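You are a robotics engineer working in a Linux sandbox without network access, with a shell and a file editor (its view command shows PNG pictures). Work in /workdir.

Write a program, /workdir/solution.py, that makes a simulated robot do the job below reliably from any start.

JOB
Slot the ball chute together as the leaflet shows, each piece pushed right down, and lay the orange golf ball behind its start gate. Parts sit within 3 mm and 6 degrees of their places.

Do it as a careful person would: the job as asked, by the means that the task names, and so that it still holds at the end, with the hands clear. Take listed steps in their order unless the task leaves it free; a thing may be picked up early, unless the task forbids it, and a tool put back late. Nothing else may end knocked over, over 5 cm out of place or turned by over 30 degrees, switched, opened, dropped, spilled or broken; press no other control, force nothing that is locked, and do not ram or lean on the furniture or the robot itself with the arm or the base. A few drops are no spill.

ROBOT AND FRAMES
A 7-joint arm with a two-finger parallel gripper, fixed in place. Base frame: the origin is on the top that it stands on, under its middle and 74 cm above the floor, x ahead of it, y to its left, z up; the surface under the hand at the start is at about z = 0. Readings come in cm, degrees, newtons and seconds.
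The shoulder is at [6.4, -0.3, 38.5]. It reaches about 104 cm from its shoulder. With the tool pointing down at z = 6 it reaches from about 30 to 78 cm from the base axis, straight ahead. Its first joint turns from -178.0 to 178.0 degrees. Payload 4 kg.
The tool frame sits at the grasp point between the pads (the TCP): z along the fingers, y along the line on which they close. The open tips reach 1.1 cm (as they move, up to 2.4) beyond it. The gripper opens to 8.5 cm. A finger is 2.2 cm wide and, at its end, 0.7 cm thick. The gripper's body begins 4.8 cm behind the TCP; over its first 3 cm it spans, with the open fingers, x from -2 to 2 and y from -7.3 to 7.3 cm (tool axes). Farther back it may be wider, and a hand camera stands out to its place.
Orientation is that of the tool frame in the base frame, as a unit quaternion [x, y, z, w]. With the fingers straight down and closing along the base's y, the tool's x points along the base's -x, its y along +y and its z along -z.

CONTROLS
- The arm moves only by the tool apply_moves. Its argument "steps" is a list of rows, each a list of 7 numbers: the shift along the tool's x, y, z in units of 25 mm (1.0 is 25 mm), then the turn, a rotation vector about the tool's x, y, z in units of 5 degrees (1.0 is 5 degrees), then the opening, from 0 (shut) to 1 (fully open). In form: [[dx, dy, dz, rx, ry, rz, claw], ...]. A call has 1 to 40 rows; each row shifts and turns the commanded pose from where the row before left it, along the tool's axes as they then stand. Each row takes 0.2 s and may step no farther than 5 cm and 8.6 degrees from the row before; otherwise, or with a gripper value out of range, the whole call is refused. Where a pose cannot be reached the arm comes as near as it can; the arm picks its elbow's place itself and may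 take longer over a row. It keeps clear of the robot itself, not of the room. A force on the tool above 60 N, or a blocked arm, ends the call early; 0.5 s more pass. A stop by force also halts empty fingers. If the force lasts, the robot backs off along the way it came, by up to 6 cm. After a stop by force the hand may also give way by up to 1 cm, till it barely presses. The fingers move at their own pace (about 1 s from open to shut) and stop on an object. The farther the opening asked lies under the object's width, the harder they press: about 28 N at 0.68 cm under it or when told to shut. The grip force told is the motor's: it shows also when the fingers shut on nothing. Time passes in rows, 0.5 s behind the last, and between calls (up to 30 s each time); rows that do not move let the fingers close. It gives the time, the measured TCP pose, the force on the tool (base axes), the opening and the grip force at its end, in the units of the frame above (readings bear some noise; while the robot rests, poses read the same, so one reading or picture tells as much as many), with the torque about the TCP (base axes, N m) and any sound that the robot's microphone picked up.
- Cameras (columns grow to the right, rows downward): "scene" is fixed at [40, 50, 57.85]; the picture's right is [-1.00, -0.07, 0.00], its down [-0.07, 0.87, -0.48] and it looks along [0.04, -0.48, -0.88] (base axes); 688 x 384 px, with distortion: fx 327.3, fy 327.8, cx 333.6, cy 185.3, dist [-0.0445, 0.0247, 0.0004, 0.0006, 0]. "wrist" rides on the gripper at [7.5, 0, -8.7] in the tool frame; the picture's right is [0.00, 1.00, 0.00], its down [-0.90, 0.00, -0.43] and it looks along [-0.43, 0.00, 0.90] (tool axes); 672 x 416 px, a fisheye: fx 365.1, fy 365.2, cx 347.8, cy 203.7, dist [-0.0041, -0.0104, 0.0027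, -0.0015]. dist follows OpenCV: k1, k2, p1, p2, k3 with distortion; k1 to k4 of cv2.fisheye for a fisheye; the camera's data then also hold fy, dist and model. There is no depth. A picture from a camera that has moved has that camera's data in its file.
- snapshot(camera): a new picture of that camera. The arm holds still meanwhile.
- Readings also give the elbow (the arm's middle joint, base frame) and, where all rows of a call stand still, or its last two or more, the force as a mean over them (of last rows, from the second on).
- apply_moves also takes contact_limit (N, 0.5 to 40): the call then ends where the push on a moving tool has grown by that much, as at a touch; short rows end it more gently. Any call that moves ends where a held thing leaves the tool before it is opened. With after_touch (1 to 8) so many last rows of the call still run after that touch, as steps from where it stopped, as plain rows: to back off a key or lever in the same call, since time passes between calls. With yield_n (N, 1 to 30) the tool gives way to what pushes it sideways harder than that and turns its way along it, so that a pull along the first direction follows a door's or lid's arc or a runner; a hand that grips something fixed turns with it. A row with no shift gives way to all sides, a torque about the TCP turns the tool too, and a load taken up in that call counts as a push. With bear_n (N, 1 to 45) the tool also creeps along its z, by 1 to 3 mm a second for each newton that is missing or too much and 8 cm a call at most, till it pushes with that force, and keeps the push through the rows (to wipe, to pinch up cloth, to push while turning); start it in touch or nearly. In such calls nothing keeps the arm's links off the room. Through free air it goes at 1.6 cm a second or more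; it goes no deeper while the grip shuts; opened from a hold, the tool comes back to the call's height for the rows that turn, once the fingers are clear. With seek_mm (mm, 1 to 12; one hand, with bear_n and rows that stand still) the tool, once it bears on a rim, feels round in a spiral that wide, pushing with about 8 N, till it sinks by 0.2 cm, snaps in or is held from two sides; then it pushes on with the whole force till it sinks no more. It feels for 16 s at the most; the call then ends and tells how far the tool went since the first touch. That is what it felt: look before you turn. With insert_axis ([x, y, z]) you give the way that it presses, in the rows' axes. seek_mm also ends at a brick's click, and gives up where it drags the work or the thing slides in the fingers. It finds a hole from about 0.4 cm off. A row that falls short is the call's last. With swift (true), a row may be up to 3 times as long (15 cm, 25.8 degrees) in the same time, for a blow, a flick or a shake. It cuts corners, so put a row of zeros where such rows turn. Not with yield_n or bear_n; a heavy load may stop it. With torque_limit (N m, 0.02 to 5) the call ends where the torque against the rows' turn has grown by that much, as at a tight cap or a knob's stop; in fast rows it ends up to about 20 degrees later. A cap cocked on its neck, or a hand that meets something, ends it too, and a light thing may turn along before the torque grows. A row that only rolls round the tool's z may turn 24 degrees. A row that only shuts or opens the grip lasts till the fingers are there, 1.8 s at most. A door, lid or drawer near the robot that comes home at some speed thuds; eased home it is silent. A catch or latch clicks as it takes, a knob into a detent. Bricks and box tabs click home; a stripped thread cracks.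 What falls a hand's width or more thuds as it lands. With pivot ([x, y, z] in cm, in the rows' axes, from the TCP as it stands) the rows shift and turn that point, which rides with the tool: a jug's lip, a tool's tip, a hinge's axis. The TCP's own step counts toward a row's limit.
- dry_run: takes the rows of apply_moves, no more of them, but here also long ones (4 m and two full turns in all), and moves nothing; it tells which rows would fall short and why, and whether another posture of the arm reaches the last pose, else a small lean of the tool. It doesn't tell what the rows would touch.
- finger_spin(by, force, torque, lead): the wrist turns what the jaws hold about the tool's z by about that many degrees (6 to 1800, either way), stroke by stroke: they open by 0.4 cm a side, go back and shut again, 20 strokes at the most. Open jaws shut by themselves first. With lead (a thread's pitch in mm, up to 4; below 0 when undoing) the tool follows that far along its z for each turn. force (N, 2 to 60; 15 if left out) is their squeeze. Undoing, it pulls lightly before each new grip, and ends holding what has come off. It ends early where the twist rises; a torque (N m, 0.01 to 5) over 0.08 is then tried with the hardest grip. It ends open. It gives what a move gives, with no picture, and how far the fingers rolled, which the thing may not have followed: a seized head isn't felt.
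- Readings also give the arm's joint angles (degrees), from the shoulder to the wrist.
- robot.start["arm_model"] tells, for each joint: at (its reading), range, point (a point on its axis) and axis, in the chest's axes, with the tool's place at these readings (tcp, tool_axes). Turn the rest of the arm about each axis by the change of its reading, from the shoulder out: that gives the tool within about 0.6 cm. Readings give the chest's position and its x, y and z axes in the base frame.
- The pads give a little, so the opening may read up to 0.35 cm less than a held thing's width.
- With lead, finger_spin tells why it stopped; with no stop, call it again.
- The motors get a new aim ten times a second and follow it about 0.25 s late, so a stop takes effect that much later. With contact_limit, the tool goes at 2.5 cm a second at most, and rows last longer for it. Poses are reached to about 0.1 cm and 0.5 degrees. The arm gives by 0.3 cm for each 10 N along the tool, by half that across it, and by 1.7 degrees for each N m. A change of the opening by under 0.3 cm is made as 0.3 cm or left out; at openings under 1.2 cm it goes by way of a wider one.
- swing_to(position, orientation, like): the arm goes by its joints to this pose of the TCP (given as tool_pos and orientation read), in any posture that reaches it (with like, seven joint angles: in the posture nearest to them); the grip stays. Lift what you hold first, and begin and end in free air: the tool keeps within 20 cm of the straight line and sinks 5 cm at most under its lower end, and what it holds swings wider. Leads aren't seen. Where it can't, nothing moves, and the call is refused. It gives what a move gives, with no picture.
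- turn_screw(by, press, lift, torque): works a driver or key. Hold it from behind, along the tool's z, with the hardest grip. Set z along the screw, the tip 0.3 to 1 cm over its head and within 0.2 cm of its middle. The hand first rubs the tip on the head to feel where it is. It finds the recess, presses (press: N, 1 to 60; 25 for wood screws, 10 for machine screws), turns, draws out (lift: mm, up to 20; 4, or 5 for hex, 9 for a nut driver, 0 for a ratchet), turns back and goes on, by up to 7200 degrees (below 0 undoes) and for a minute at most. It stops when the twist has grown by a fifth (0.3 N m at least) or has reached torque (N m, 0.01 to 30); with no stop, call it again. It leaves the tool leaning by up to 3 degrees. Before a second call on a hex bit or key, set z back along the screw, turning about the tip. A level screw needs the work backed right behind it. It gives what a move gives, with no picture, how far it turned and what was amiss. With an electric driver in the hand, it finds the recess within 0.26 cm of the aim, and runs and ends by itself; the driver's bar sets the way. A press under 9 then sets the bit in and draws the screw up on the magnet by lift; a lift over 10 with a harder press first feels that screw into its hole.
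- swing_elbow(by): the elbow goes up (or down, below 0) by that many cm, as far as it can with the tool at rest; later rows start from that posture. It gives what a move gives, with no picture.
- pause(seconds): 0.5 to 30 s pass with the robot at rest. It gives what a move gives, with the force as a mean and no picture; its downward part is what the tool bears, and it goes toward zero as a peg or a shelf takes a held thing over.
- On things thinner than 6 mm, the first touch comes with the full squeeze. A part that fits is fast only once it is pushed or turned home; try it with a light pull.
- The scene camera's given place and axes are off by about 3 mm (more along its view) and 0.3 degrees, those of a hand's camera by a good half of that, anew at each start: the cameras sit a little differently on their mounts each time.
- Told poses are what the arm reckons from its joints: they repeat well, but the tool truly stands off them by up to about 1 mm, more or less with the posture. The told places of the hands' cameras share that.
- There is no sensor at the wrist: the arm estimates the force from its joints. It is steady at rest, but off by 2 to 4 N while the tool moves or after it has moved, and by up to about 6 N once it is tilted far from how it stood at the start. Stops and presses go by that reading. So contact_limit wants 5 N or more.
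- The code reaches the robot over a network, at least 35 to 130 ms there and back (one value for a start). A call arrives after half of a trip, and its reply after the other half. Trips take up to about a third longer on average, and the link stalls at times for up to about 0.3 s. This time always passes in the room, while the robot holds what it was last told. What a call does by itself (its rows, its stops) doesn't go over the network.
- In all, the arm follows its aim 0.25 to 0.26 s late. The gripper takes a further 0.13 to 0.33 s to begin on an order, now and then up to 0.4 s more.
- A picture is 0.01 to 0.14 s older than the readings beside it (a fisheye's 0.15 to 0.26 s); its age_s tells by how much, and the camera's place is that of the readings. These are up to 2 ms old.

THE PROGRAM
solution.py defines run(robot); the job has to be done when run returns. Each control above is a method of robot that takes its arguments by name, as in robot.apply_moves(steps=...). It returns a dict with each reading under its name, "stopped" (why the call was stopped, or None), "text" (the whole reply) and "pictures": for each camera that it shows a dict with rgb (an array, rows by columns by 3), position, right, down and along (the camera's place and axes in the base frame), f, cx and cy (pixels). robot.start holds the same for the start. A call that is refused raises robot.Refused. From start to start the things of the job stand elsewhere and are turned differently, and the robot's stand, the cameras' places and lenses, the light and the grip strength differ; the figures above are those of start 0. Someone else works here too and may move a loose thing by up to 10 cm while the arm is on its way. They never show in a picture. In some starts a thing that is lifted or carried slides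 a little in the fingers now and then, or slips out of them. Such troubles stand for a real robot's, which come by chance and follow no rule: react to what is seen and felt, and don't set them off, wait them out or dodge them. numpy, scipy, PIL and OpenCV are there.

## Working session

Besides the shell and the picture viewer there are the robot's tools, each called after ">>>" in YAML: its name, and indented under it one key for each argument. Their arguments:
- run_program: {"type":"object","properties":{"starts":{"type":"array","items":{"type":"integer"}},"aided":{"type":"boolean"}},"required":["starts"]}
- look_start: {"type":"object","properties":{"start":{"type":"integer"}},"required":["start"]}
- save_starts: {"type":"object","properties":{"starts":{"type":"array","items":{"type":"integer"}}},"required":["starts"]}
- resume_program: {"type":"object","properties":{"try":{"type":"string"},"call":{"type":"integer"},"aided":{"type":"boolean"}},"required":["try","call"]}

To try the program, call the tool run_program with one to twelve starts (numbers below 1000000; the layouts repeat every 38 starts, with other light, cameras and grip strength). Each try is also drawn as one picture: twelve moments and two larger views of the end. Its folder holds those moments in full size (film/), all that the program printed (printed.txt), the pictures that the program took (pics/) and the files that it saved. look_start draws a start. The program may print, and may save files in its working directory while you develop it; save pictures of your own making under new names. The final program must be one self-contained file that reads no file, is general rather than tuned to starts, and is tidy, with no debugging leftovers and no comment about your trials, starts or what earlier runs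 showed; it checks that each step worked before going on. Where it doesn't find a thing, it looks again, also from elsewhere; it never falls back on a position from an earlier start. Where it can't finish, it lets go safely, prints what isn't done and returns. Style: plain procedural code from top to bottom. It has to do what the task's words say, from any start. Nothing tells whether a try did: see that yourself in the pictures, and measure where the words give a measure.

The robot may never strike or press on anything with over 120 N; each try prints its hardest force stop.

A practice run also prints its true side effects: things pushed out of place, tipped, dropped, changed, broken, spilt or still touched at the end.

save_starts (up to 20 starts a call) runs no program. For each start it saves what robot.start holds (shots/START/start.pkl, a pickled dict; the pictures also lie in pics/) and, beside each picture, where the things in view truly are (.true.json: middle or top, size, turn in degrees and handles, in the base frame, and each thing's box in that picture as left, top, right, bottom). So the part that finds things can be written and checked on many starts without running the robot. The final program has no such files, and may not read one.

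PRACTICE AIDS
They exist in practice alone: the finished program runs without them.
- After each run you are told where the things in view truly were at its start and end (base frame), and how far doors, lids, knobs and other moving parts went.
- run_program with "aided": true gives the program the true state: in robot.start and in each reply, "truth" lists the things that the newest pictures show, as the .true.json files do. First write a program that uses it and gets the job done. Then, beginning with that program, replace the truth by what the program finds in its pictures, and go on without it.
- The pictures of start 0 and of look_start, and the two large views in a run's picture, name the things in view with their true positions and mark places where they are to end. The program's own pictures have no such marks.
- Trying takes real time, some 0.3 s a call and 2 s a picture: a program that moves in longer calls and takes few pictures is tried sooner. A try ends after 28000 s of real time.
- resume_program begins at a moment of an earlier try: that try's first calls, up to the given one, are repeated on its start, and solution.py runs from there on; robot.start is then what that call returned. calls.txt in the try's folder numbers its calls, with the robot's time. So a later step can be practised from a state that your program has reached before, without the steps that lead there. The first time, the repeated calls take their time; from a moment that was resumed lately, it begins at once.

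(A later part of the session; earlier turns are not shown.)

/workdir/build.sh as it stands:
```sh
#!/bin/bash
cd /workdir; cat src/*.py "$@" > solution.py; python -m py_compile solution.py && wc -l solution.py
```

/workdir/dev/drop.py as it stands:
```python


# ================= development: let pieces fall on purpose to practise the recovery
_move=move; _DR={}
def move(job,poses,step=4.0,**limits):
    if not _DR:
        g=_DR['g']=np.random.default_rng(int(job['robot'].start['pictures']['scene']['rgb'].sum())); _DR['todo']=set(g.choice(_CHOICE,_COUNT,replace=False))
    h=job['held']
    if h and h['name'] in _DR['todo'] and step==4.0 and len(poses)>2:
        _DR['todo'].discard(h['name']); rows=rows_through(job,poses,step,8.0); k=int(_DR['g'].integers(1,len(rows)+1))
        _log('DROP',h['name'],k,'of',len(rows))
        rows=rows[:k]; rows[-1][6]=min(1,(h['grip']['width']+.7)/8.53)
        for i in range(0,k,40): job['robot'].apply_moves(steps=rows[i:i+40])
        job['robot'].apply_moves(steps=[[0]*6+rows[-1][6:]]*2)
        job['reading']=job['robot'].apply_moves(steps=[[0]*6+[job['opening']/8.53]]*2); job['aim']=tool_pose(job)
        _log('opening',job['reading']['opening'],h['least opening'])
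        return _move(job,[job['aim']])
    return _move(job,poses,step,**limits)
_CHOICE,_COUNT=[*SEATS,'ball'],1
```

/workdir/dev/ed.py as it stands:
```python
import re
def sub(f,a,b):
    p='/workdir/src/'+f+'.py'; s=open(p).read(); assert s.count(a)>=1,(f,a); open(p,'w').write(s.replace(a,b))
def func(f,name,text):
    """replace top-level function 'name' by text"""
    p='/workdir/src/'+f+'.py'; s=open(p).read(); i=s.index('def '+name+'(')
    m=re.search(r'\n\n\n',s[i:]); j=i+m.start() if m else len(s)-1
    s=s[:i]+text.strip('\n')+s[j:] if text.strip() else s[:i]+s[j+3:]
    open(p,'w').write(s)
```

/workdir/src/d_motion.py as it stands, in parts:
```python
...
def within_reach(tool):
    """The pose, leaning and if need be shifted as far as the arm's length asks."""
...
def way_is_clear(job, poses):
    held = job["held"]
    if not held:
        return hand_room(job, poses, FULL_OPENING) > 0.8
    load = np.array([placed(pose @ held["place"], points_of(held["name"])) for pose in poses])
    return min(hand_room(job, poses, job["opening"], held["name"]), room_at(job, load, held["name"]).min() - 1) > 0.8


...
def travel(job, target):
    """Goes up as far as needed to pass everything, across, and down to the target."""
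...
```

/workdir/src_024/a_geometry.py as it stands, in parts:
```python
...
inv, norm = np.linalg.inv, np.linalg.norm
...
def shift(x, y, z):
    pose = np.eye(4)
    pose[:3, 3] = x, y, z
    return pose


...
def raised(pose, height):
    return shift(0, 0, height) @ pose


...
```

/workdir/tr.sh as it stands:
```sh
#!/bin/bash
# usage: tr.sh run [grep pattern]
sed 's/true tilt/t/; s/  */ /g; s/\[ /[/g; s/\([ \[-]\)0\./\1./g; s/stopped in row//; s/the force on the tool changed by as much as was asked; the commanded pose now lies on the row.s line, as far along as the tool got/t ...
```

>>> run_program:
  starts: [100,101,102,103,104,105,106,107,108,109,110,111]

```text
start 100: the program ran to its end; ended at 495 s after 418 calls; force stops 0; side effects: none; picture: runs/026_start100/film.png
truly, at the start (base frame, cm): tall brace middle [54.4, 12.0, 6.8], turned 135.0 degrees; short brace middle [58.7, 16.3, 3.2], turned 135.0 degrees; chute bed middle [69.7, 39.9, 2.3], turned -45.0 degrees; chute side middle [37.8, 8.1, 6.3], turned -45.0 degrees; chute side middle [41.4, 11.7, 6.3], turned -45.0 degrees; start gate middle [62.9, 20.5, 3.9], turned 135.0 degrees; orange golf ball middle [67.2, 24.7, 4.0], turned 45.0 degrees; green long-sleeved shirt middle [26.0, -5.0, 2.6], its own corners (two of the hem, then the upper outer ends) [[29.7, -7.8, 0.3], [26.9, -11.3, 0.1], [19.9, -7.5, 1.6], [23.0, 3.2, 0.4]], the middle of its top edge [16.7, -9.5, 0.2], 17% lying open; chute work board middle [54.5, 24.7, 1.3], turned 45.0 degrees
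truly, at the end (base frame, cm): tall brace middle [44.5, 22.7, 7.0], turned 135.0 degrees; short brace middle [52.7, 30.8, 3.3], turned 135.0 degrees; chute bed middle [50.9, 29.0, 6.8], turned 45.0 degrees; chute side middle [52.8, 26.9, 7.7], turned 45.0 degrees; chute side middle [48.8, 30.9, 7.7], turned 45.0 degrees; start gate middle [50.1, 28.2, 9.5], turned 135.0 degrees; orange golf ball middle [48.5, 26.5, 10.6], turned 95.0 degrees; chute work board middle [54.5, 24.7, 1.3], turned 45.0 degrees; chute base middle [50.6, 28.6, 1.5], turned 45.0 degrees; ball chute leaflet middle [32.1, 43.0, 13.3], turned 52.0 degrees; green long-sleeved shirt middle [26.0, -5.0, 2.6], its own corners (two of the hem, then the upper outer ends) [[29.7, -7.8, 0.3], [26.9, -11.3, 0.1], [19.9, -7.5, 1.6], [23.0, 3.2, 0.4]], the middle of its top edge [16.7, -9.5, 0.2], 17% lying open
The chute is slotted together and the ball lies behind its gate.

start 101: the program ran to its end; ended at 527 s after 419 calls; force stops 0; side effects: none; picture: runs/026_start101/film.png
truly, at the start (base frame, cm): tall brace middle [61.5, 12.0, 6.8], turned 135.0 degrees; short brace middle [65.8, 16.2, 3.2], turned 135.0 degrees; chute bed middle [76.7, 39.9, 2.3], turned -45.0 degrees; chute side middle [44.9, 8.1, 6.3], turned -45.0 degrees; chute side middle [48.4, 11.7, 6.3], turned -45.0 degrees; start gate middle [70.0, 20.5, 3.9], turned 135.0 degrees; orange golf ball middle [74.3, 24.7, 4.0], turned 45.0 degrees; ball chute leaflet middle [44.3, 48.4, 13.3], turned 37.0 degrees; chute base middle [57.6, 28.6, 1.5], turned 45.0 degrees
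truly, at the end (base frame, cm): tall brace middle [51.6, 22.6, 7.0], turned 135.0 degrees; short brace middle [59.7, 30.7, 3.4], turned 135.0 degrees; chute bed middle [57.8, 29.0, 6.8], turned 46.0 degrees; chute side middle [59.8, 26.8, 7.7], turned 45.0 degrees; chute side middle [55.8, 30.8, 7.7], turned 45.0 degrees; start gate middle [57.2, 28.1, 9.6], turned 135.0 degrees; orange golf ball middle [55.5, 26.5, 10.6], turned 179.0 degrees; chute work board middle [61.5, 24.7, 1.3], turned 45.0 degrees; chute base middle [57.6, 28.6, 1.5], turned 45.0 degrees; ball chute leaflet middle [44.3, 48.4, 13.3], turned 37.0 degrees; green long-sleeved shirt middle [33.1, -5.0, 2.6], its own corners (two of the hem, then the upper outer ends) [[36.8, -7.8, 0.3], [34.0, -11.3, 0.1], [27.0, -7.5, 1.6], [30.1, 3.2, 0.4]], the middle of its top edge [23.8, -9.5, 0.2], 17% lying open
The chute is slotted together and the ball lies behind its gate.

start 102: the program ran to its end; ended at 482 s after 410 calls; force stops 0; side effects: none; picture: runs/026_start102/film.png
truly, at the start (base frame, cm): tall brace middle [61.5, 12.0, 6.8], turned 135.0 degrees; short brace middle [65.8, 16.2, 3.2], turned 135.0 degrees; chute bed middle [76.7, 39.9, 2.3], turned -45.0 degrees; chute side middle [44.9, 8.1, 6.3], turned -45.0 degrees; chute side middle [48.4, 11.7, 6.3], turned -45.0 degrees; start gate middle [70.0, 20.5, 3.9], turned 135.0 degrees; orange golf ball middle [74.3, 24.7, 4.0], turned 45.0 degrees; green long-sleeved shirt middle [33.1, -5.0, 2.6], its own corners (two of the hem, then the upper outer ends) [[36.8, -7.8, 0.3], [34.0, -11.3, 0.1], [27.0, -7.5, 1.6], [30.1, 3.2, 0.4]], the middle of its top edge [23.8, -9.5, 0.2], 17% lying open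; chute work board middle [61.5, 24.7, 1.3], turned 45.0 degrees; chute base middle [57.6, 28.6, 1.5], turned 45.0 degrees
truly, at the end (base frame, cm): tall brace middle [51.6, 22.6, 7.0], turned 135.0 degrees; short brace middle [59.7, 30.8, 3.4], turned 135.0 degrees; chute bed middle [57.9, 29.0, 6.8], turned 45.0 degrees; chute side middle [59.8, 26.8, 7.7], turned 45.0 degrees; chute side middle [55.8, 30.9, 7.7], turned 45.0 degrees; start gate middle [57.1, 28.2, 9.5], turned 135.0 degrees; orange golf ball middle [55.4, 26.5, 10.6], turned 180.0 degrees; chute work board middle [61.5, 24.7, 1.3], turned 45.0 degrees; chute base middle [57.7, 28.6, 1.5], turned 45.0 degrees; ball chute leaflet middle [43.4, 47.7, 13.3], turned 43.0 degrees; green long-sleeved shirt middle [33.1, -5.0, 2.6], its own corners (two of the hem, then the upper outer ends) [[36.8, -7.8, 0.3], [34.0, -11.3, 0.1], [27.0, -7.5, 1.6], [30.1, 3.2, 0.4]], the middle of its top edge [23.8, -9.5, 0.2], 17% lying open
The chute is slotted together and the ball lies behind its gate.

start 103: the program ran to its end; ended at 525 s after 422 calls; force stops 0; side effects: none; picture: runs/026_start103/film.png
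truly, at the start (base frame, cm): tall brace middle [30.0, 42.0, 6.8], turned -180.0 degrees; short brace middle [30.0, 48.0, 3.2], turned -180.0 degrees; chute bed middle [21.0, 72.5, 2.3], turned 0.0 degrees; chute side middle [21.0, 27.5, 6.3], turned 0.0 degrees; chute side middle [21.0, 32.5, 6.3], turned 0.0 degrees; start gate middle [30.0, 54.0, 3.9], turned -180.0 degrees; orange golf ball middle [30.0, 60.0, 4.0], turned 90.0 degrees; chute work board middle [21.0, 51.0, 1.3], turned 90.0 degrees; chute base middle [15.5, 51.0, 1.5], turned 90.0 degrees; ball chute leaflet middle [-7.7, 48.8, 13.3], turned 84.0 degrees
truly, at the end (base frame, cm): tall brace middle [15.5, 42.4, 7.0], turned -180.0 degrees; short brace middle [15.5, 53.9, 3.4], turned -180.0 degrees; chute bed middle [15.3, 51.4, 6.8], turned 91.0 degrees; chute side middle [18.3, 51.2, 7.7], turned 90.0 degrees; chute side middle [12.6, 51.2, 7.7], turned 90.0 degrees; start gate middle [15.5, 50.3, 9.6], turned -180.0 degrees; orange golf ball middle [15.4, 47.9, 10.6], turned 90.0 degrees; chute work board middle [21.0, 51.0, 1.3], turned 90.0 degrees; chute base middle [15.5, 50.9, 1.5], turned 90.0 degrees; ball chute leaflet middle [-7.7, 48.8, 13.3], turned 84.0 degrees; green long-sleeved shirt middle [21.9, 9.9, 2.6], its own corners (two of the hem, then the upper outer ends) [[26.5, 10.5, 0.3], [27.0, 6.1, 0.1], [19.4, 3.8, 1.6], [14.0, 13.5, 0.4]], the middle of its top edge [18.6, 0.1, 0.2], 17% lying open
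The chute is slotted together and the ball lies behind its gate.

start 104: the program ran to its end; ended at 481 s after 426 calls; force stops 0; side effects: none; picture: runs/026_start104/film.png
truly, at the start (base frame, cm): tall brace middle [54.4, 12.0, 6.8], turned 135.0 degrees; short brace middle [58.7, 16.3, 3.2], turned 135.0 degrees; chute bed middle [69.7, 39.9, 2.3], turned -45.0 degrees; chute side middle [37.8, 8.1, 6.3], turned -45.0 degrees; chute side middle [41.4, 11.7, 6.3], turned -45.0 degrees; start gate middle [62.9, 20.5, 3.9], turned 135.0 degrees; orange golf ball middle [67.2, 24.7, 4.0], turned 45.0 degrees; ball chute leaflet middle [32.4, 42.9, 13.3], turned 49.0 degrees; chute base middle [50.6, 28.6, 1.5], turned 45.0 degrees; chute work board middle [54.5, 24.7, 1.3], turned 45.0 degrees; green long-sleeved shirt middle [26.0, -5.0, 2.6], its own corners (two of the hem, then the upper outer ends) [[29.7, -7.8, 0.3], [26.9, -11.3, 0.1], [19.9, -7.5, 1.6], [23.0, 3.2, 0.4]], the middle of its top edge [16.7, -9.5, 0.2], 17% lying open
truly, at the end (base frame, cm): tall brace middle [44.5, 22.6, 7.0], turned 135.0 degrees; short brace middle [52.7, 30.8, 3.4], turned 135.0 degrees; chute bed middle [50.9, 29.0, 6.8], turned 45.0 degrees; chute side middle [52.8, 26.8, 7.7], turned 45.0 degrees; chute side middle [48.7, 30.9, 7.7], turned 45.0 degrees; start gate middle [50.1, 28.2, 9.5], turned 135.0 degrees; orange golf ball middle [48.4, 26.5, 10.6], turned 96.0 degrees; chute work board middle [54.5, 24.7, 1.3], turned 45.0 degrees; chute base middle [50.6, 28.6, 1.5], turned 45.0 degrees; ball chute leaflet middle [32.4, 42.9, 13.3], turned 49.0 degrees; green long-sleeved shirt middle [26.0, -5.0, 2.6], its own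 corners (two of the hem, then the upper outer ends) [[29.7, -7.8, 0.3], [26.9, -11.3, 0.1], [19.9, -7.5, 1.6], [23.0, 3.2, 0.4]], the middle of its top edge [16.7, -9.5, 0.2], 17% lying open
The chute is slotted together and the ball lies behind its gate.

start 105: the program ran to its end; ended at 507 s after 420 calls; force stops 0; side effects: none; picture: runs/026_start105/film.png
truly, at the start (base frame, cm): tall brace middle [40.0, 32.0, 6.8], turned -180.0 degrees; short brace middle [40.0, 38.0, 3.2], turned 180.0 degrees; chute bed middle [31.0, 62.5, 2.3], turned 0.0 degrees; chute side middle [31.0, 17.5, 6.3], turned 0.0 degrees; chute side middle [31.0, 22.5, 6.3], turned 0.0 degrees; start gate middle [40.0, 44.0, 3.9], turned 180.0 degrees; orange golf ball middle [40.0, 50.0, 4.0], turned 90.0 degrees; ball chute leaflet middle [1.8, 45.5, 13.3], turned 91.0 degrees; chute base middle [25.5, 41.0, 1.5], turned 90.0 degrees; chute work board middle [31.0, 41.0, 1.3], turned 90.0 degrees
truly, at the end (base frame, cm): tall brace middle [25.6, 32.4, 7.0], turned -180.0 degrees; short brace middle [25.5, 43.9, 3.3], turned -180.0 degrees; chute bed middle [25.6, 41.3, 6.8], turned 90.0 degrees; chute side middle [28.4, 41.2, 7.7], turned 90.0 degrees; chute side middle [22.7, 41.2, 7.7], turned 90.0 degrees; start gate middle [25.5, 40.3, 9.5], turned -180.0 degrees; orange golf ball middle [25.5, 37.9, 10.6], turned 141.0 degrees; chute work board middle [31.0, 41.0, 1.3], turned 90.0 degrees; chute base middle [25.5, 40.9, 1.5], turned 90.0 degrees; ball chute leaflet middle [1.8, 45.5, 13.3], turned 91.0 degrees; green long-sleeved shirt middle [31.9, -0.1, 2.6], its own corners (two of the hem, then the upper outer ends) [[36.5,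 0.5, 0.3], [37.0, -3.9, 0.1], [29.4, -6.2, 1.6], [24.0, 3.5, 0.4]], the middle of its top edge [28.6, -9.9, 0.2], 17% lying open
The chute is slotted together and the ball lies behind its gate.

start 106: the program ran to its end; ended at 484 s after 416 calls; force stops 0; side effects: none; picture: runs/026_start106/film.png
truly, at the start (base frame, cm): tall brace middle [54.4, 4.9, 6.8], turned 135.0 degrees; short brace middle [58.7, 9.2, 3.2], turned 135.0 degrees; chute bed middle [69.7, 32.9, 2.3], turned -45.0 degrees; chute side middle [37.8, 1.1, 6.3], turned -45.0 degrees; chute side middle [41.4, 4.6, 6.3], turned -45.0 degrees; start gate middle [62.9, 13.4, 3.9], turned 135.0 degrees; orange golf ball middle [67.2, 17.7, 4.0], turned 45.0 degrees; chute base middle [50.6, 21.6, 1.5], turned 45.0 degrees; chute work board middle [54.5, 17.7, 1.3], turned 45.0 degrees; ball chute leaflet middle [34.0, 37.2, 13.3], turned 50.0 degrees
truly, at the end (base frame, cm): tall brace middle [44.4, 15.3, 7.0], turned 135.0 degrees; short brace middle [52.5, 23.6, 3.4], turned 135.0 degrees; chute bed middle [50.7, 21.7, 6.8], turned 46.0 degrees; chute side middle [52.6, 19.6, 7.7], turned 45.0 degrees; chute side middle [48.6, 23.6, 7.7], turned 45.0 degrees; start gate middle [49.9, 20.9, 9.5], turned 135.0 degrees; orange golf ball middle [48.2, 19.3, 10.6], turned 96.0 degrees; chute work board middle [54.4, 17.6, 1.3], turned 45.0 degrees; chute base middle [50.4, 21.4, 1.5], turned 45.0 degrees; ball chute leaflet middle [34.0, 37.2, 13.3], turned 50.0 degrees; green long-sleeved shirt middle [26.0, -12.0, 2.6], its own corners (two of the hem, then the upper outer ends) [[29.7, -14.9, 0.3], [26.9, -18.3, 0.1], [19.9, -14.6, 1.6], [23.0, -3.9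, 0.4]], the middle of its top edge [16.7, -16.6, 0.2], 17% lying open
The chute is slotted together and the ball lies behind its gate.

start 107: the program ran to its end; ended at 554 s after 489 calls; force stops 0; side effects: none; picture: runs/026_start107/film.png
truly, at the start (base frame, cm): tall brace middle [35.0, 37.0, 6.8], turned -180.0 degrees; short brace middle [35.0, 43.0, 3.2], turned -180.0 degrees; chute bed middle [26.0, 67.5, 2.3], turned 0.0 degrees; chute side middle [26.0, 22.5, 6.3], turned 0.0 degrees; chute side middle [26.0, 27.5, 6.3], turned 0.0 degrees; start gate middle [35.0, 49.0, 3.9], turned -180.0 degrees; orange golf ball middle [35.0, 55.0, 4.0], turned 90.0 degrees; ball chute leaflet middle [-2.9, 46.5, 13.3], turned 96.0 degrees; chute base middle [20.5, 46.0, 1.5], turned 90.0 degrees; chute work board middle [26.0, 46.0, 1.3], turned 90.0 degrees
truly, at the end (base frame, cm): tall brace middle [20.5, 37.4, 7.0], turned 180.0 degrees; short brace middle [20.5, 48.9, 3.3], turned 180.0 degrees; chute bed middle [20.5, 46.3, 6.8], turned 90.0 degrees; chute side middle [23.3, 46.2, 7.7], turned 90.0 degrees; chute side middle [17.7, 46.2, 7.7], turned 90.0 degrees; start gate middle [20.4, 45.2, 9.5], turned 180.0 degrees; orange golf ball middle [20.4, 42.9, 10.6], turned 141.0 degrees; chute work board middle [26.0, 45.9, 1.3], turned 90.0 degrees; chute base middle [20.5, 45.9, 1.5], turned 90.0 degrees; ball chute leaflet middle [-2.9, 46.5, 13.3], turned 96.0 degrees; green long-sleeved shirt middle [26.9, 4.9, 2.6], its own corners (two of the hem, then the upper outer ends) [[31.5, 5.5, 0.3], [32.0, 1.1, 0.1], [24.4, -1.2, 1.6], [19.0, 8.5, 0.4]], the middle of its top edge [23.6, -4.9, 0.2], 17% lying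 open
gate: it slipped out of the fingers
The chute is slotted together and the ball lies behind its gate.

start 108: the program ran to its end; ended at 486 s after 416 calls; force stops 0; side effects: none; picture: runs/026_start108/film.png
truly, at the start (base frame, cm): tall brace middle [40.0, 42.0, 6.8], turned -180.0 degrees; short brace middle [40.0, 48.0, 3.2], turned 180.0 degrees; chute bed middle [31.0, 72.5, 2.3], turned 0.0 degrees; chute side middle [31.0, 27.5, 6.3], turned 0.0 degrees; chute side middle [31.0, 32.5, 6.3], turned 0.0 degrees; start gate middle [40.0, 54.0, 3.9], turned 180.0 degrees; orange golf ball middle [40.0, 60.0, 4.0], turned 90.0 degrees; chute work board middle [31.0, 51.0, 1.3], turned 90.0 degrees; chute base middle [25.5, 51.0, 1.5], turned 90.0 degrees; green long-sleeved shirt middle [31.9, 9.9, 2.6], its own corners (two of the hem, then the upper outer ends) [[36.5, 10.5, 0.3], [37.0, 6.1, 0.1], [29.4, 3.8, 1.6], [24.0, 13.5, 0.4]], the middle of its top edge [28.6, 0.1, 0.2], 17% lying open; ball chute leaflet middle [0.2, 51.6, 13.3], turned 86.0 degrees
truly, at the end (base frame, cm): tall brace middle [25.5, 42.5, 7.0], turned -180.0 degrees; short brace middle [25.5, 54.0, 3.3], turned -180.0 degrees; chute bed middle [25.4, 51.4, 6.8], turned 90.0 degrees; chute side middle [28.3, 51.3, 7.7], turned 90.0 degrees; chute side middle [22.6, 51.3, 7.7], turned 90.0 degrees; start gate middle [25.4, 50.3, 9.6], turned -180.0 degrees; orange golf ball middle [25.5, 48.0, 10.6], turned 140.0 degrees; chute work board middle [31.0, 51.0, 1.3], turned 90.0 degrees; chute base middle [25.5, 51.0, 1.5], turned 90.0 degrees; ball chute leaflet middle [0.2, 51.6, 13.3], turned 86.0 degrees; green long-sleeved shirt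 middle [31.9, 9.9, 2.6], its own corners (two of the hem, then the upper outer ends) [[36.5, 10.5, 0.3], [37.0, 6.1, 0.1], [29.4, 3.8, 1.6], [24.0, 13.5, 0.4]], the middle of its top edge [28.6, 0.1, 0.2], 17% lying open
The chute is slotted together and the ball lies behind its gate.

start 109: the program ran to its end; ended at 473 s after 411 calls; force stops 0; side effects: none; picture: runs/026_start109/film.png
truly, at the start (base frame, cm): tall brace middle [35.0, 37.0, 6.8], turned -180.0 degrees; short brace middle [35.0, 43.0, 3.2], turned -180.0 degrees; chute bed middle [26.0, 67.5, 2.3], turned 0.0 degrees; chute side middle [26.0, 22.5, 6.3], turned 0.0 degrees; chute side middle [26.0, 27.5, 6.3], turned 0.0 degrees; start gate middle [35.0, 49.0, 3.9], turned -180.0 degrees; orange golf ball middle [35.0, 55.0, 4.0], turned 90.0 degrees; chute work board middle [26.0, 46.0, 1.3], turned 90.0 degrees; chute base middle [20.5, 46.0, 1.5], turned 90.0 degrees; ball chute leaflet middle [-4.2, 45.4, 13.3], turned 91.0 degrees
truly, at the end (base frame, cm): tall brace middle [20.5, 37.4, 7.0], turned -180.0 degrees; short brace middle [20.4, 49.0, 3.4], turned -180.0 degrees; chute bed middle [20.5, 46.4, 6.8], turned 90.0 degrees; chute side middle [23.3, 46.2, 7.7], turned 90.0 degrees; chute side middle [17.6, 46.2, 7.7], turned 90.0 degrees; start gate middle [20.4, 45.3, 9.5], turned -180.0 degrees; orange golf ball middle [20.5, 42.9, 10.6], turned 140.0 degrees; chute work board middle [26.0, 46.0, 1.3], turned 90.0 degrees; chute base middle [20.5, 46.0, 1.5], turned 90.0 degrees; ball chute leaflet middle [-4.2, 45.4, 13.3], turned 91.0 degrees; green long-sleeved shirt middle [26.9, 4.9, 2.6], its own corners (two of the hem, then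 the upper outer ends) [[31.5, 5.5, 0.3], [32.0, 1.1, 0.1], [24.4, -1.2, 1.6], [19.0, 8.5, 0.4]], the middle of its top edge [23.6, -4.9, 0.2], 17% lying open
The chute is slotted together and the ball lies behind its gate.

start 110: the program ran to its end; ended at 485 s after 416 calls; force stops 0; side effects: none; picture: runs/026_start110/film.png
truly, at the start (base frame, cm): tall brace middle [54.4, 4.9, 6.8], turned 135.0 degrees; short brace middle [58.7, 9.2, 3.2], turned 135.0 degrees; chute bed middle [69.7, 32.9, 2.3], turned -45.0 degrees; chute side middle [37.8, 1.1, 6.3], turned -45.0 degrees; chute side middle [41.4, 4.6, 6.3], turned -45.0 degrees; start gate middle [62.9, 13.4, 3.9], turned 135.0 degrees; orange golf ball middle [67.2, 17.7, 4.0], turned 45.0 degrees; green long-sleeved shirt middle [26.0, -12.0, 2.6], its own corners (two of the hem, then the upper outer ends) [[29.7, -14.9, 0.3], [26.9, -18.3, 0.1], [19.9, -14.6, 1.6], [23.0, -3.9, 0.4]], the middle of its top edge [16.7, -16.6, 0.2], 17% lying open
truly, at the end (base frame, cm): tall brace middle [44.5, 15.5, 7.0], turned 135.0 degrees; short brace middle [52.6, 23.6, 3.3], turned 135.0 degrees; chute bed middle [50.8, 21.8, 6.8], turned 45.0 degrees; chute side middle [52.7, 19.7, 7.7], turned 45.0 degrees; chute side middle [48.7, 23.8, 7.7], turned 45.0 degrees; start gate middle [50.0, 21.1, 9.6], turned 135.0 degrees; orange golf ball middle [48.4, 19.4, 10.6], turned 97.0 degrees; chute work board middle [54.4, 17.6, 1.3], turned 45.0 degrees; chute base middle [50.5, 21.5, 1.5], turned 45.0 degrees; ball chute leaflet middle [31.2, 35.4, 13.3], turned 52.0 degrees; green long-sleeved shirt middle [26.0, -12.0, 2.6], its own corners (two of the hem, then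 the upper outer ends) [[29.7, -14.9, 0.3], [26.9, -18.3, 0.1], [19.9, -14.6, 1.6], [23.0, -3.9, 0.4]], the middle of its top edge [16.7, -16.6, 0.2], 17% lying open
The chute is slotted together and the ball lies behind its gate.

start 111: the program ran to its end; ended at 497 s after 431 calls; force stops 0; side effects: none; picture: runs/026_start111/film.png
truly, at the start (base frame, cm): tall brace middle [61.5, 12.0, 6.8], turned 135.0 degrees; short brace middle [65.8, 16.2, 3.2], turned 135.0 degrees; chute bed middle [76.7, 39.9, 2.3], turned -45.0 degrees; chute side middle [44.9, 8.1, 6.3], turned -45.0 degrees; chute side middle [48.4, 11.7, 6.3], turned -45.0 degrees; start gate middle [70.0, 20.5, 3.9], turned 135.0 degrees; orange golf ball middle [74.3, 24.7, 4.0], turned 45.0 degrees; green long-sleeved shirt middle [33.1, -5.0, 2.6], its own corners (two of the hem, then the upper outer ends) [[36.8, -7.8, 0.3], [34.0, -11.3, 0.1], [27.0, -7.5, 1.6], [30.1, 3.2, 0.4]], the middle of its top edge [23.8, -9.5, 0.2], 17% lying open; chute work board middle [61.5, 24.7, 1.3], turned 45.0 degrees
truly, at the end (base frame, cm): tall brace middle [51.7, 22.7, 7.0], turned 135.0 degrees; short brace middle [59.8, 30.8, 3.3], turned 135.0 degrees; chute bed middle [58.1, 29.0, 6.8], turned 45.0 degrees; chute side middle [59.9, 26.9, 7.7], turned 45.0 degrees; chute side middle [55.9, 30.9, 7.7], turned 45.0 degrees; start gate middle [57.2, 28.2, 9.6], turned 135.0 degrees; orange golf ball middle [55.5, 26.6, 10.6], turned 178.0 degrees; chute work board middle [61.5, 24.7, 1.3], turned 45.0 degrees; chute base middle [57.7, 28.6, 1.5], turned 45.0 degrees; ball chute leaflet middle [44.6, 47.0, 13.3], turned 43.0 degrees; green long-sleeved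 shirt middle [33.1, -5.0, 2.6], its own corners (two of the hem, then the upper outer ends) [[36.8, -7.8, 0.3], [34.0, -11.3, 0.1], [27.0, -7.5, 1.6], [30.1, 3.2, 0.4]], the middle of its top edge [23.8, -9.5, 0.2], 17% lying open
The chute is slotted together and the ball lies behind its gate.
```

```bash
cd /workdir; for r in runs/026_*; do r=$(basename $r); echo == $r; ./tr.sh $r 'SLID|BLOCK|LETGO|STOP|DRY|HEARD|FORCE|SWING|False' 150; done; ./tr.sh 026_start107 'gate|fingers|STOP' 170 | tail -22; echo; for r in runs/026_*; do r=$(basename $r); ./tr.sh $r 'inspect bed.*SEAT' 170 | sed 's/moved.*SEAT//'; done;  ./tr.sh 026_start106 'carrier|lower' 170
```

```text
== 026_start100
417 493 LETGO NoneType: None
== 026_start101
273 347 SLID second side .89 [.17 -.00 .63 .00 -3.45 -.00] .65 
274 347 STOP  8: touch [1.4, -3.1, -.2] [37.5, 50.0, 23.7, 66.7, -16.1, 73.1, 30.1]
274 352 BLOCKED second side [.00 .00 -.00] miss [.12 .08 10.03] [1.4, -3.1, -.2]
278 354 SLID second side .85 [.03 .00 .09 .00 -5.08 -.00] .68 
418 524 LETGO NoneType: None
== 026_start102
213 253 SLID first side .95 [.06 .00 .23 -.00 -1.65 -.00] .64 
409 480 LETGO NoneType: None
== 026_start103
421 522 LETGO NoneType: None
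== 026_start104
 51 67 SLID tall brace .95 [.03 -.00 .25 -.00 -.10 .00] .65 
152 180 SLID bed .91 [-.01 -.04 -.17 4.14 -1.23 .04] 4.47 
425 479 LETGO NoneType: None
== 026_start105
173 213 SLID bed .93 [.02 .03 -.06 -2.55 .67 .14] 4.48 
176 219 SLID bed .98 [-.02 -.04 .06 2.69 -.56 -.18] 4.48 
397 478 SLID ball .97 [.26 .02 .00] 4.24
419 505 LETGO NoneType: None
== 026_start106
415 482 LETGO NoneType: None
== 026_start107
158 184 SLID bed .93 [-.02 .00 .09 -.26 -2.43 -.15] 4.49 
325 373 STOP  6: the held thing left the tool; the commanded pose is now the measured one [1.7, -.8, 1.4] [59.8, 43.6, -10.5, 87.2, 9.5, 50.2, -73.4]
325 373 HEARD thud
325 375 LETGO RuntimeError: it slipped out of the fingers
340 390 inspect gate False .39 moved [.01 .03 .23 .52 .44 -.08] 
406 464 SLID gate .88 [.03 -.00 .47 -.00 .62 -.00] .64 
488 552 LETGO NoneType: None
== 026_start108
219 260 SLID first side .87 [.15 -.00 .60 .00 -4.39 .00] .64 
415 484 LETGO NoneType: None
== 026_start109
410 471 LETGO NoneType: None
== 026_start110
166 197 SLID bed .93 [-.03 -.01 .09 .58 -3.44 -.28] 4.48 
333 392 SLID gate .87 [.00 -.00 .32 -.00 .38 -.00] .64 
415 483 LETGO NoneType: None
== 026_start111
430 495 LETGO NoneType: None
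 40 56 fingers 0 .64 29.4 [.7, .1, .6] [55.1, 45.9, 5.3, 102.5, -7.7, 31.5, -44.9]
 96 112 fingers 0 .64 29.3 [.2, -.2, .5] [59.1, 55.2, 5.6, 91.5, -8.6, 33.6, -49.0]
149 174 fingers 3.95 4.49 17.0 [.6, -1.8, 2.6] [75.6, 77.8, -2.4, 37.2, 2.9, 65.2, -77.1]
202 236 fingers 0 .64 29.0 [.7, -.2, 1.0] [35.4, 45.0, -13.6, 117.6, -8.9, 32.8, -38.1]
260 304 fingers 0 .64 29.2 [.6, -1.3, .6] [27.6, 43.9, -16.3, 124.1, -3.5, 28.6, -37.8]
308 357 inspect gate True .89 moved [.01 -.08 .08 -.32 -.06 -.20] 
308 357 PLAN gate pinch [.00 5.00 -.00 90.00 .00 .00] seat [-.78 .00 4.20 69.28 -69.28 -69.28] wrist [57.17 42.43 -59.37] [47.67 34.57 -72.20] 0s
318 369 fingers 0 .64 29.3 [.2, -1.0, .0] [54.5, 59.5, -8.6, 78.5, 10.8, 43.1, -66.9]
323 373 grip gate .94 [-.00 -.00 .00 .00 .00 -.00] .64 
325 373 STOP  6: the held thing left the tool; the commanded pose is now the measured one [1.7, -.8, 1.4] [59.8, 43.6, -10.5, 87.2, 9.5, 50.2, -73.4]
325 375 LETGO RuntimeError: it slipped out of the fingers
340 390 inspect gate False .39 moved [.01 .03 .23 .52 .44 -.08] 
364 414 find_piece gate .85 [3.03 -8.99 .86 69.20 -70.70 -69.52] 5s
376 429 inspect gate True .86 moved [.02 .05 .09 -1.00 .62 -.33] 
388 442 PLAN gate pinch [.00 5.00 -.00 90.00 .00 .00] seat [-.78 .00 4.20 69.28 -69.28 -69.28] wrist [57.10 42.20 -59.75] [47.61 34.50 -72.31] 0s
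397 457 fingers 0 .64 29.2 [1.0, .1, -.5] [55.4, 59.3, -7.2, 78.7, 9.2, 42.9, -66.2]
402 461 grip gate .93 [.00 .00 .00 -.00 .00 -.00] .64 
406 464 SLID gate .88 [.03 -.00 .47 -.00 .62 -.00] .64 
420 480 grip gate .89 [-.00 .00 .00 .00 -.00 .00] .64 
420 480 lower gate [.00 -.00 .00] miss [.04 -.03 -.12] [.2, -3.6, 13.2]
436 495 inspect gate True .91 moved [-.10 .11 .12 -.03 -.17 .07] SEAT [-.09 .08 -.01] [-.14 -.08 -.28] 
454 516 fingers 3.57 4.24 17.4 [.2, -1.5, .8] [52.8, 66.6, -20.4, 64.8, 23.6, 52.4, -31.1]

189 227 inspect bed True .92  [.05 .03 -.07] [.63 -.27 -.38] 
186 236 inspect bed True .91  [.04 .05 -.11] [.60 -.26 -.54] 
187 222 inspect bed True .91  [.02 .11 -.07] [.29 -.11 -.24] 
186 236 inspect bed True .92  [-.05 .18 -.01] [.43 -.17 -.15] 
186 217 inspect bed True .91  [-.00 .05 -.05] [.45 -.14 -.09] 
192 237 inspect bed True .88  [.18 .01 -.06] [.95 .12 -.44] 
184 220 inspect bed True .92  [.08 .07 -.07] [.47 -.18 -.27] 
186 216 inspect bed True .92  [-.13 .01 .01] [.40 -.30 -.33] 
188 225 inspect bed True .89  [-.02 .07 -.05] [.56 -.18 -.40] 
194 227 inspect bed True .91  [.05 .01 -.06] [.53 -.07 .08] 
185 220 inspect bed True .9  [-.01 .01 -.01] [.52 -.09 -.31] 
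200 227 inspect bed True .91  [.09 -.05 -.07] [.21 -.19 -.58] 
 48 65 carrier base True .84 [-.05 .05 -.00 .00 .00 .09] 
 55 75 lower tall brace [.00 -.00 .00] miss [.05 -.00 -.00] [-.8, -.6, 15.7]
103 122 carrier base True .85 [-.04 .01 -.00 -.00 -.00 .00] 
110 132 lower short brace [.00 -.00 .00] miss [-.01 -.03 -.13] [-2.7, -1.3, 12.2]
155 186 carrier base True 1.0 [.00 .00 .00 -.00 .00 -.00] 
168 202 lower bed [.00 .00 .00] miss [.06 -.04 .06] [.3, .2, 4.6]
215 256 carrier base True 1.0 [-.00 .00 -.00 -.00 -.00 -.00] 
227 272 lower first side [.00 .00 -.00] miss [.04 -.01 .06] [-2.0, -.4, 12.9]
269 324 carrier base True 1.0 [.00 -.00 .00 .00 -.00 .00] 
287 344 lower second side [.00 .00 -.00] miss [.06 .03 .02] [-2.7, -.4, 13.6]
330 390 carrier base True .88 [-.04 -.01 .00 .00 -.00 -.06] 
344 406 lower gate [.00 -.00 .00] miss [.09 -.08 -.16] [-2.2, -1.6, 11.1]
392 456 carrier base True .75 [.00 -.00 .00 .00 -.00 -.00] 
399 465 lower ball [-.00 .00 .00] miss [-.01 -.03 -.04] [-1.2, .3, 2.7]
```

```bash
cd /workdir && cat > t14.py <<'E'
import pickle,sys,numpy as np
np.set_printoptions(suppress=True,precision=2,linewidth=200)
for r in sys.argv[1:]:
    rec=pickle.load(open(r+'/rec.pkl','rb')); b0=None; out=[]
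    for x in rec:
        if x[0] in('plan',):
            b=x[3]['poses']['base']
            if b0 is None: b0=b
            d=(np.linalg.inv(b0)@b)[:2,3]; out.append('%s %d,%d'%(x[2][:4],*np.round(100*d)))
    print(r[-8:],' | '.join(out))
E
python t14.py runs/026_* runs/024_*; ./tr.sh 026_start106 'PLAN|settle' 200 | cut -c1-150
```

```text
start100 tall 0,0 | shor 0,0 | bed 1,-2 | firs -1,-3 | seco 1,1 | gate 2,-2 | ball 4,-3
start101 tall 0,0 | shor 2,7 | bed 1,0 | firs 1,1 | seco 3,0 | gate 2,-3 | ball 2,0
start102 tall 0,0 | shor 1,2 | bed 1,-1 | firs 1,-2 | seco 3,0 | gate 3,-1 | ball 2,-1
start103 tall 0,0 | shor -1,3 | bed -7,0 | firs -9,-1 | seco -5,1 | gate -5,-2 | ball -11,-1
start104 tall 0,0 | shor -3,2 | bed 0,-3 | firs 0,-3 | seco 1,-1 | gate 1,-3 | ball 2,-2
start105 tall 0,0 | shor -3,1 | bed -4,-1 | firs -4,-1 | seco -4,0 | gate -3,-1 | ball -8,-3
start106 tall 0,0 | shor -8,3 | bed -16,2 | firs -15,2 | seco -14,4 | gate -15,-1 | ball -20,1
start107 tall 0,0 | shor -6,2 | bed -4,4 | firs -4,3 | seco -3,4 | gate -3,4 | gate -9,3 | ball -9,0
start108 tall 0,0 | shor -3,2 | bed -2,1 | firs -1,-1 | seco 1,3 | gate 0,-2 | ball 3,0
start109 tall 0,0 | shor -5,-1 | bed -3,1 | firs -3,1 | seco -3,3 | gate -1,1 | ball -3,1
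start110 tall 0,0 | shor -3,3 | bed -3,-1 | firs -2,0 | seco 1,2 | gate -1,-1 | ball -6,-1
start111 tall 0,0 | shor -2,0 | bed 1,-2 | firs -1,1 | seco 1,2 | gate 4,0 | ball 2,-2
_start63 tall 0,0 | shor -1,3 | bed 2,-2 | firs 1,0 | seco 4,1 | gate 2,-1 | ball 3,1
_start86 tall 0,0 | shor -4,3 | bed -5,-2 | firs -5,0 | seco -5,1 | gate -6,-2 | ball -6,-3
_start87 tall 0,0 | shor -3,3 | bed 0,2 | firs 0,2 | seco 2,2 | gate 1,-1 | ball 2,1
_start88 tall 0,0 | shor -13,-11 | bed -7,-4 | firs -9,-8 | seco -10,-3 | gate -8,-6 | ball -10,-7
_start90 tall 0,0 | shor -2,7 | bed 0,-2 | firs 1,2 | seco 2,2 | gate 1,-1 | ball 2,0
_start92 tall 0,0 | shor -1,0 | bed 0,0 | firs 0,-3 | seco 4,0 | gate 0,-2 | ball 2,-3
_start94 tall 0,0 | shor -2,-1 | bed -2,-4 | firs 0,-3 | seco -1,0 | gate 0,-3 | ball 4,-5
_start97 tall 0,0 | shor -4,-1 | bed -2,-1 | firs -2,0 | seco -3,0 | gate -1,-1 | ball -4,-2
 33 47 PLAN tall brace pinch [.00 7.80 -.00 90.00 .00 .00] seat [-8.50 .00 .00 69.28 -69.28 -69.28] wrist [48.67 34.06 -50.75] [41.64 24.91 -66.79] 1s
 38 56 settle 2 -5,-3,-2 -1,2,-6 -1,2,-6 rot [-.21 -.20 .02]
 50 69 settle 1 5,1,0 0,2,-4 rot [.08 .11 .08]
 83 102 PLAN short brace pinch [.00 3.10 -.00 90.00 .00 .00] seat [3.00 .00 .00 69.28 -69.28 -69.28] wrist [53.30 35.05 -54.54] [52.27 34.12 -71.69] 0
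 93 113 settle 7 2,5,-5 3,4,-6 3,4,-6 3,4,-6 3,3,-5 3,3,-6 2,-5,2 1,-5,0 rot [.27 .08 .01]
105 126 settle 1 1,-2,1 1,-2,2 rot [.03 -.23 .20]
138 159 PLAN bed span [6.00 .00 .78 180.00 .00 .00] seat [-8.50 .00 7.65 .00 20.00 .00] wrist [70.67 67.72 -74.67] [56.93 62.04 12.79] 7s
145 175 settle 4 -1,2,-1 -2,2,-6 -2,2,-6 -2,2,-5 -2,2,-5 rot [.01 -.18 .08]
160 192 settle 4 -4,-14,-8 -2,2,-9 -2,2,-8 -2,2,-9 -1,3,1 rot [-.11 .03 .23]
163 195 settle 2 0,3,-6 1,-2,-4 1,-1,-4 rot [-.10 .02 -.13]
196 232 PLAN first side pinch [-3.36 8.96 -.00 89.75 -7.85 -7.85] seat [.00 2.85 .00 90.00 .00 .00] wrist [37.04 25.54 -32.69] [50.51 47.31 12.92] 0s
205 245 settle 6 -4,-1,1 -6,0,-1 -6,0,-1 -6,0,-1 -6,0,-1 4,-4,-4 3,-2,-5 rot [-.09 .01 .05]
222 264 settle 6 0,8,-9 0,7,-7 0,7,-7 0,7,-7 5,-2,5 6,-3,6 -3,2,0 rot [-.05 -.20 .07]
223 266 settle 0 -2,0,3 rot [-.11 -.05 .08]
255 303 PLAN second side pinch [-3.12 8.90 -.00 89.00 -15.69 -15.69] seat [.00 -2.85 .00 90.00 .00 .00] wrist [37.37 33.96 -17.88] [57.36 65.01 15.46]
259 312 settle 1 1,-4,7 1,-1,3 rot [.04 .25 -.00]
275 330 settle 5 0,4,-2 0,4,-1 -1,4,-1 -3,-8,0 -1,6,0 1,4,2 rot [.07 -.03 -.03]
283 338 settle 7 -6,2,-2 -7,1,-2 1,3,-3 3,3,-2 4,2,-2 -1,-6,-1 -4,10,-3 -2,-11,2 rot [.14 -.03 .32]
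315 372 PLAN gate pinch [.00 5.00 -.00 90.00 .00 .00] seat [-.78 .00 4.20 69.28 -69.28 -69.28] wrist [58.81 45.43 -58.61] [48.78 36.10 -70.19] 0s
320 381 settle 2 0,2,-6 2,2,2 1,2,1 rot [-.05 -.06 -.03]
338 399 settle 7 8,2,-4 8,2,-8 -5,-5,2 -4,-5,1 -4,-5,1 12,4,6 -5,-1,-9 -5,0,4 rot [.17 .04 -.24]
339 400 settle 0 0,-1,3 rot [.17 .04 -.24]
372 432 PLAN ball span [.00 .00 1.45 166.30 -68.88 -.00] seat [-3.55 .00 9.16 7.85 18.96 44.53] wrist [63.60 52.75 -15.97] [56.56 65.67 13.39] 1s
382 445 settle 7 2,7,-3 1,7,-4 0,-7,-4 0,-5,-4 0,-5,-4 3,4,9 -7,6,1 4,3,2 rot [.16 -.00 -.03]
398 462 settle 5 5,-4,4 4,-2,-2 4,-2,-2 4,-1,-1 4,-1,0 -3,-2,3 rot [-.08 .29 -.03]
```

```bash
cd /workdir && python - <<'E'
import sys; sys.path.insert(0,'dev')
from ed import sub, func
sub('f_job','''        travel(job, within_reach(shift(*np.copysign(2, tool[2, 1]) * tool[:3, 1] + 3 * Z) @ tool))
''','''        aside = shift(*np.copysign(2, tool[2, 1]) * tool[:3, 1] + 3 * Z) @ tool
        travel(job, within_reach(aside if way_is_clear(job, [aside]) else raised(aside, 2)))
''')
E
sed -i "s/^_wrap('let_go',.*/_wrap('let_go',lambda j:_log('LETGO',traceback.format_exc().strip().splitlines()[-1]) if 'NoneType' not in traceback.format_exc() else None)/" dev/trace.py
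./build.sh dev/trace.py dev/drop.py
```

```text
1508 solution.py
```

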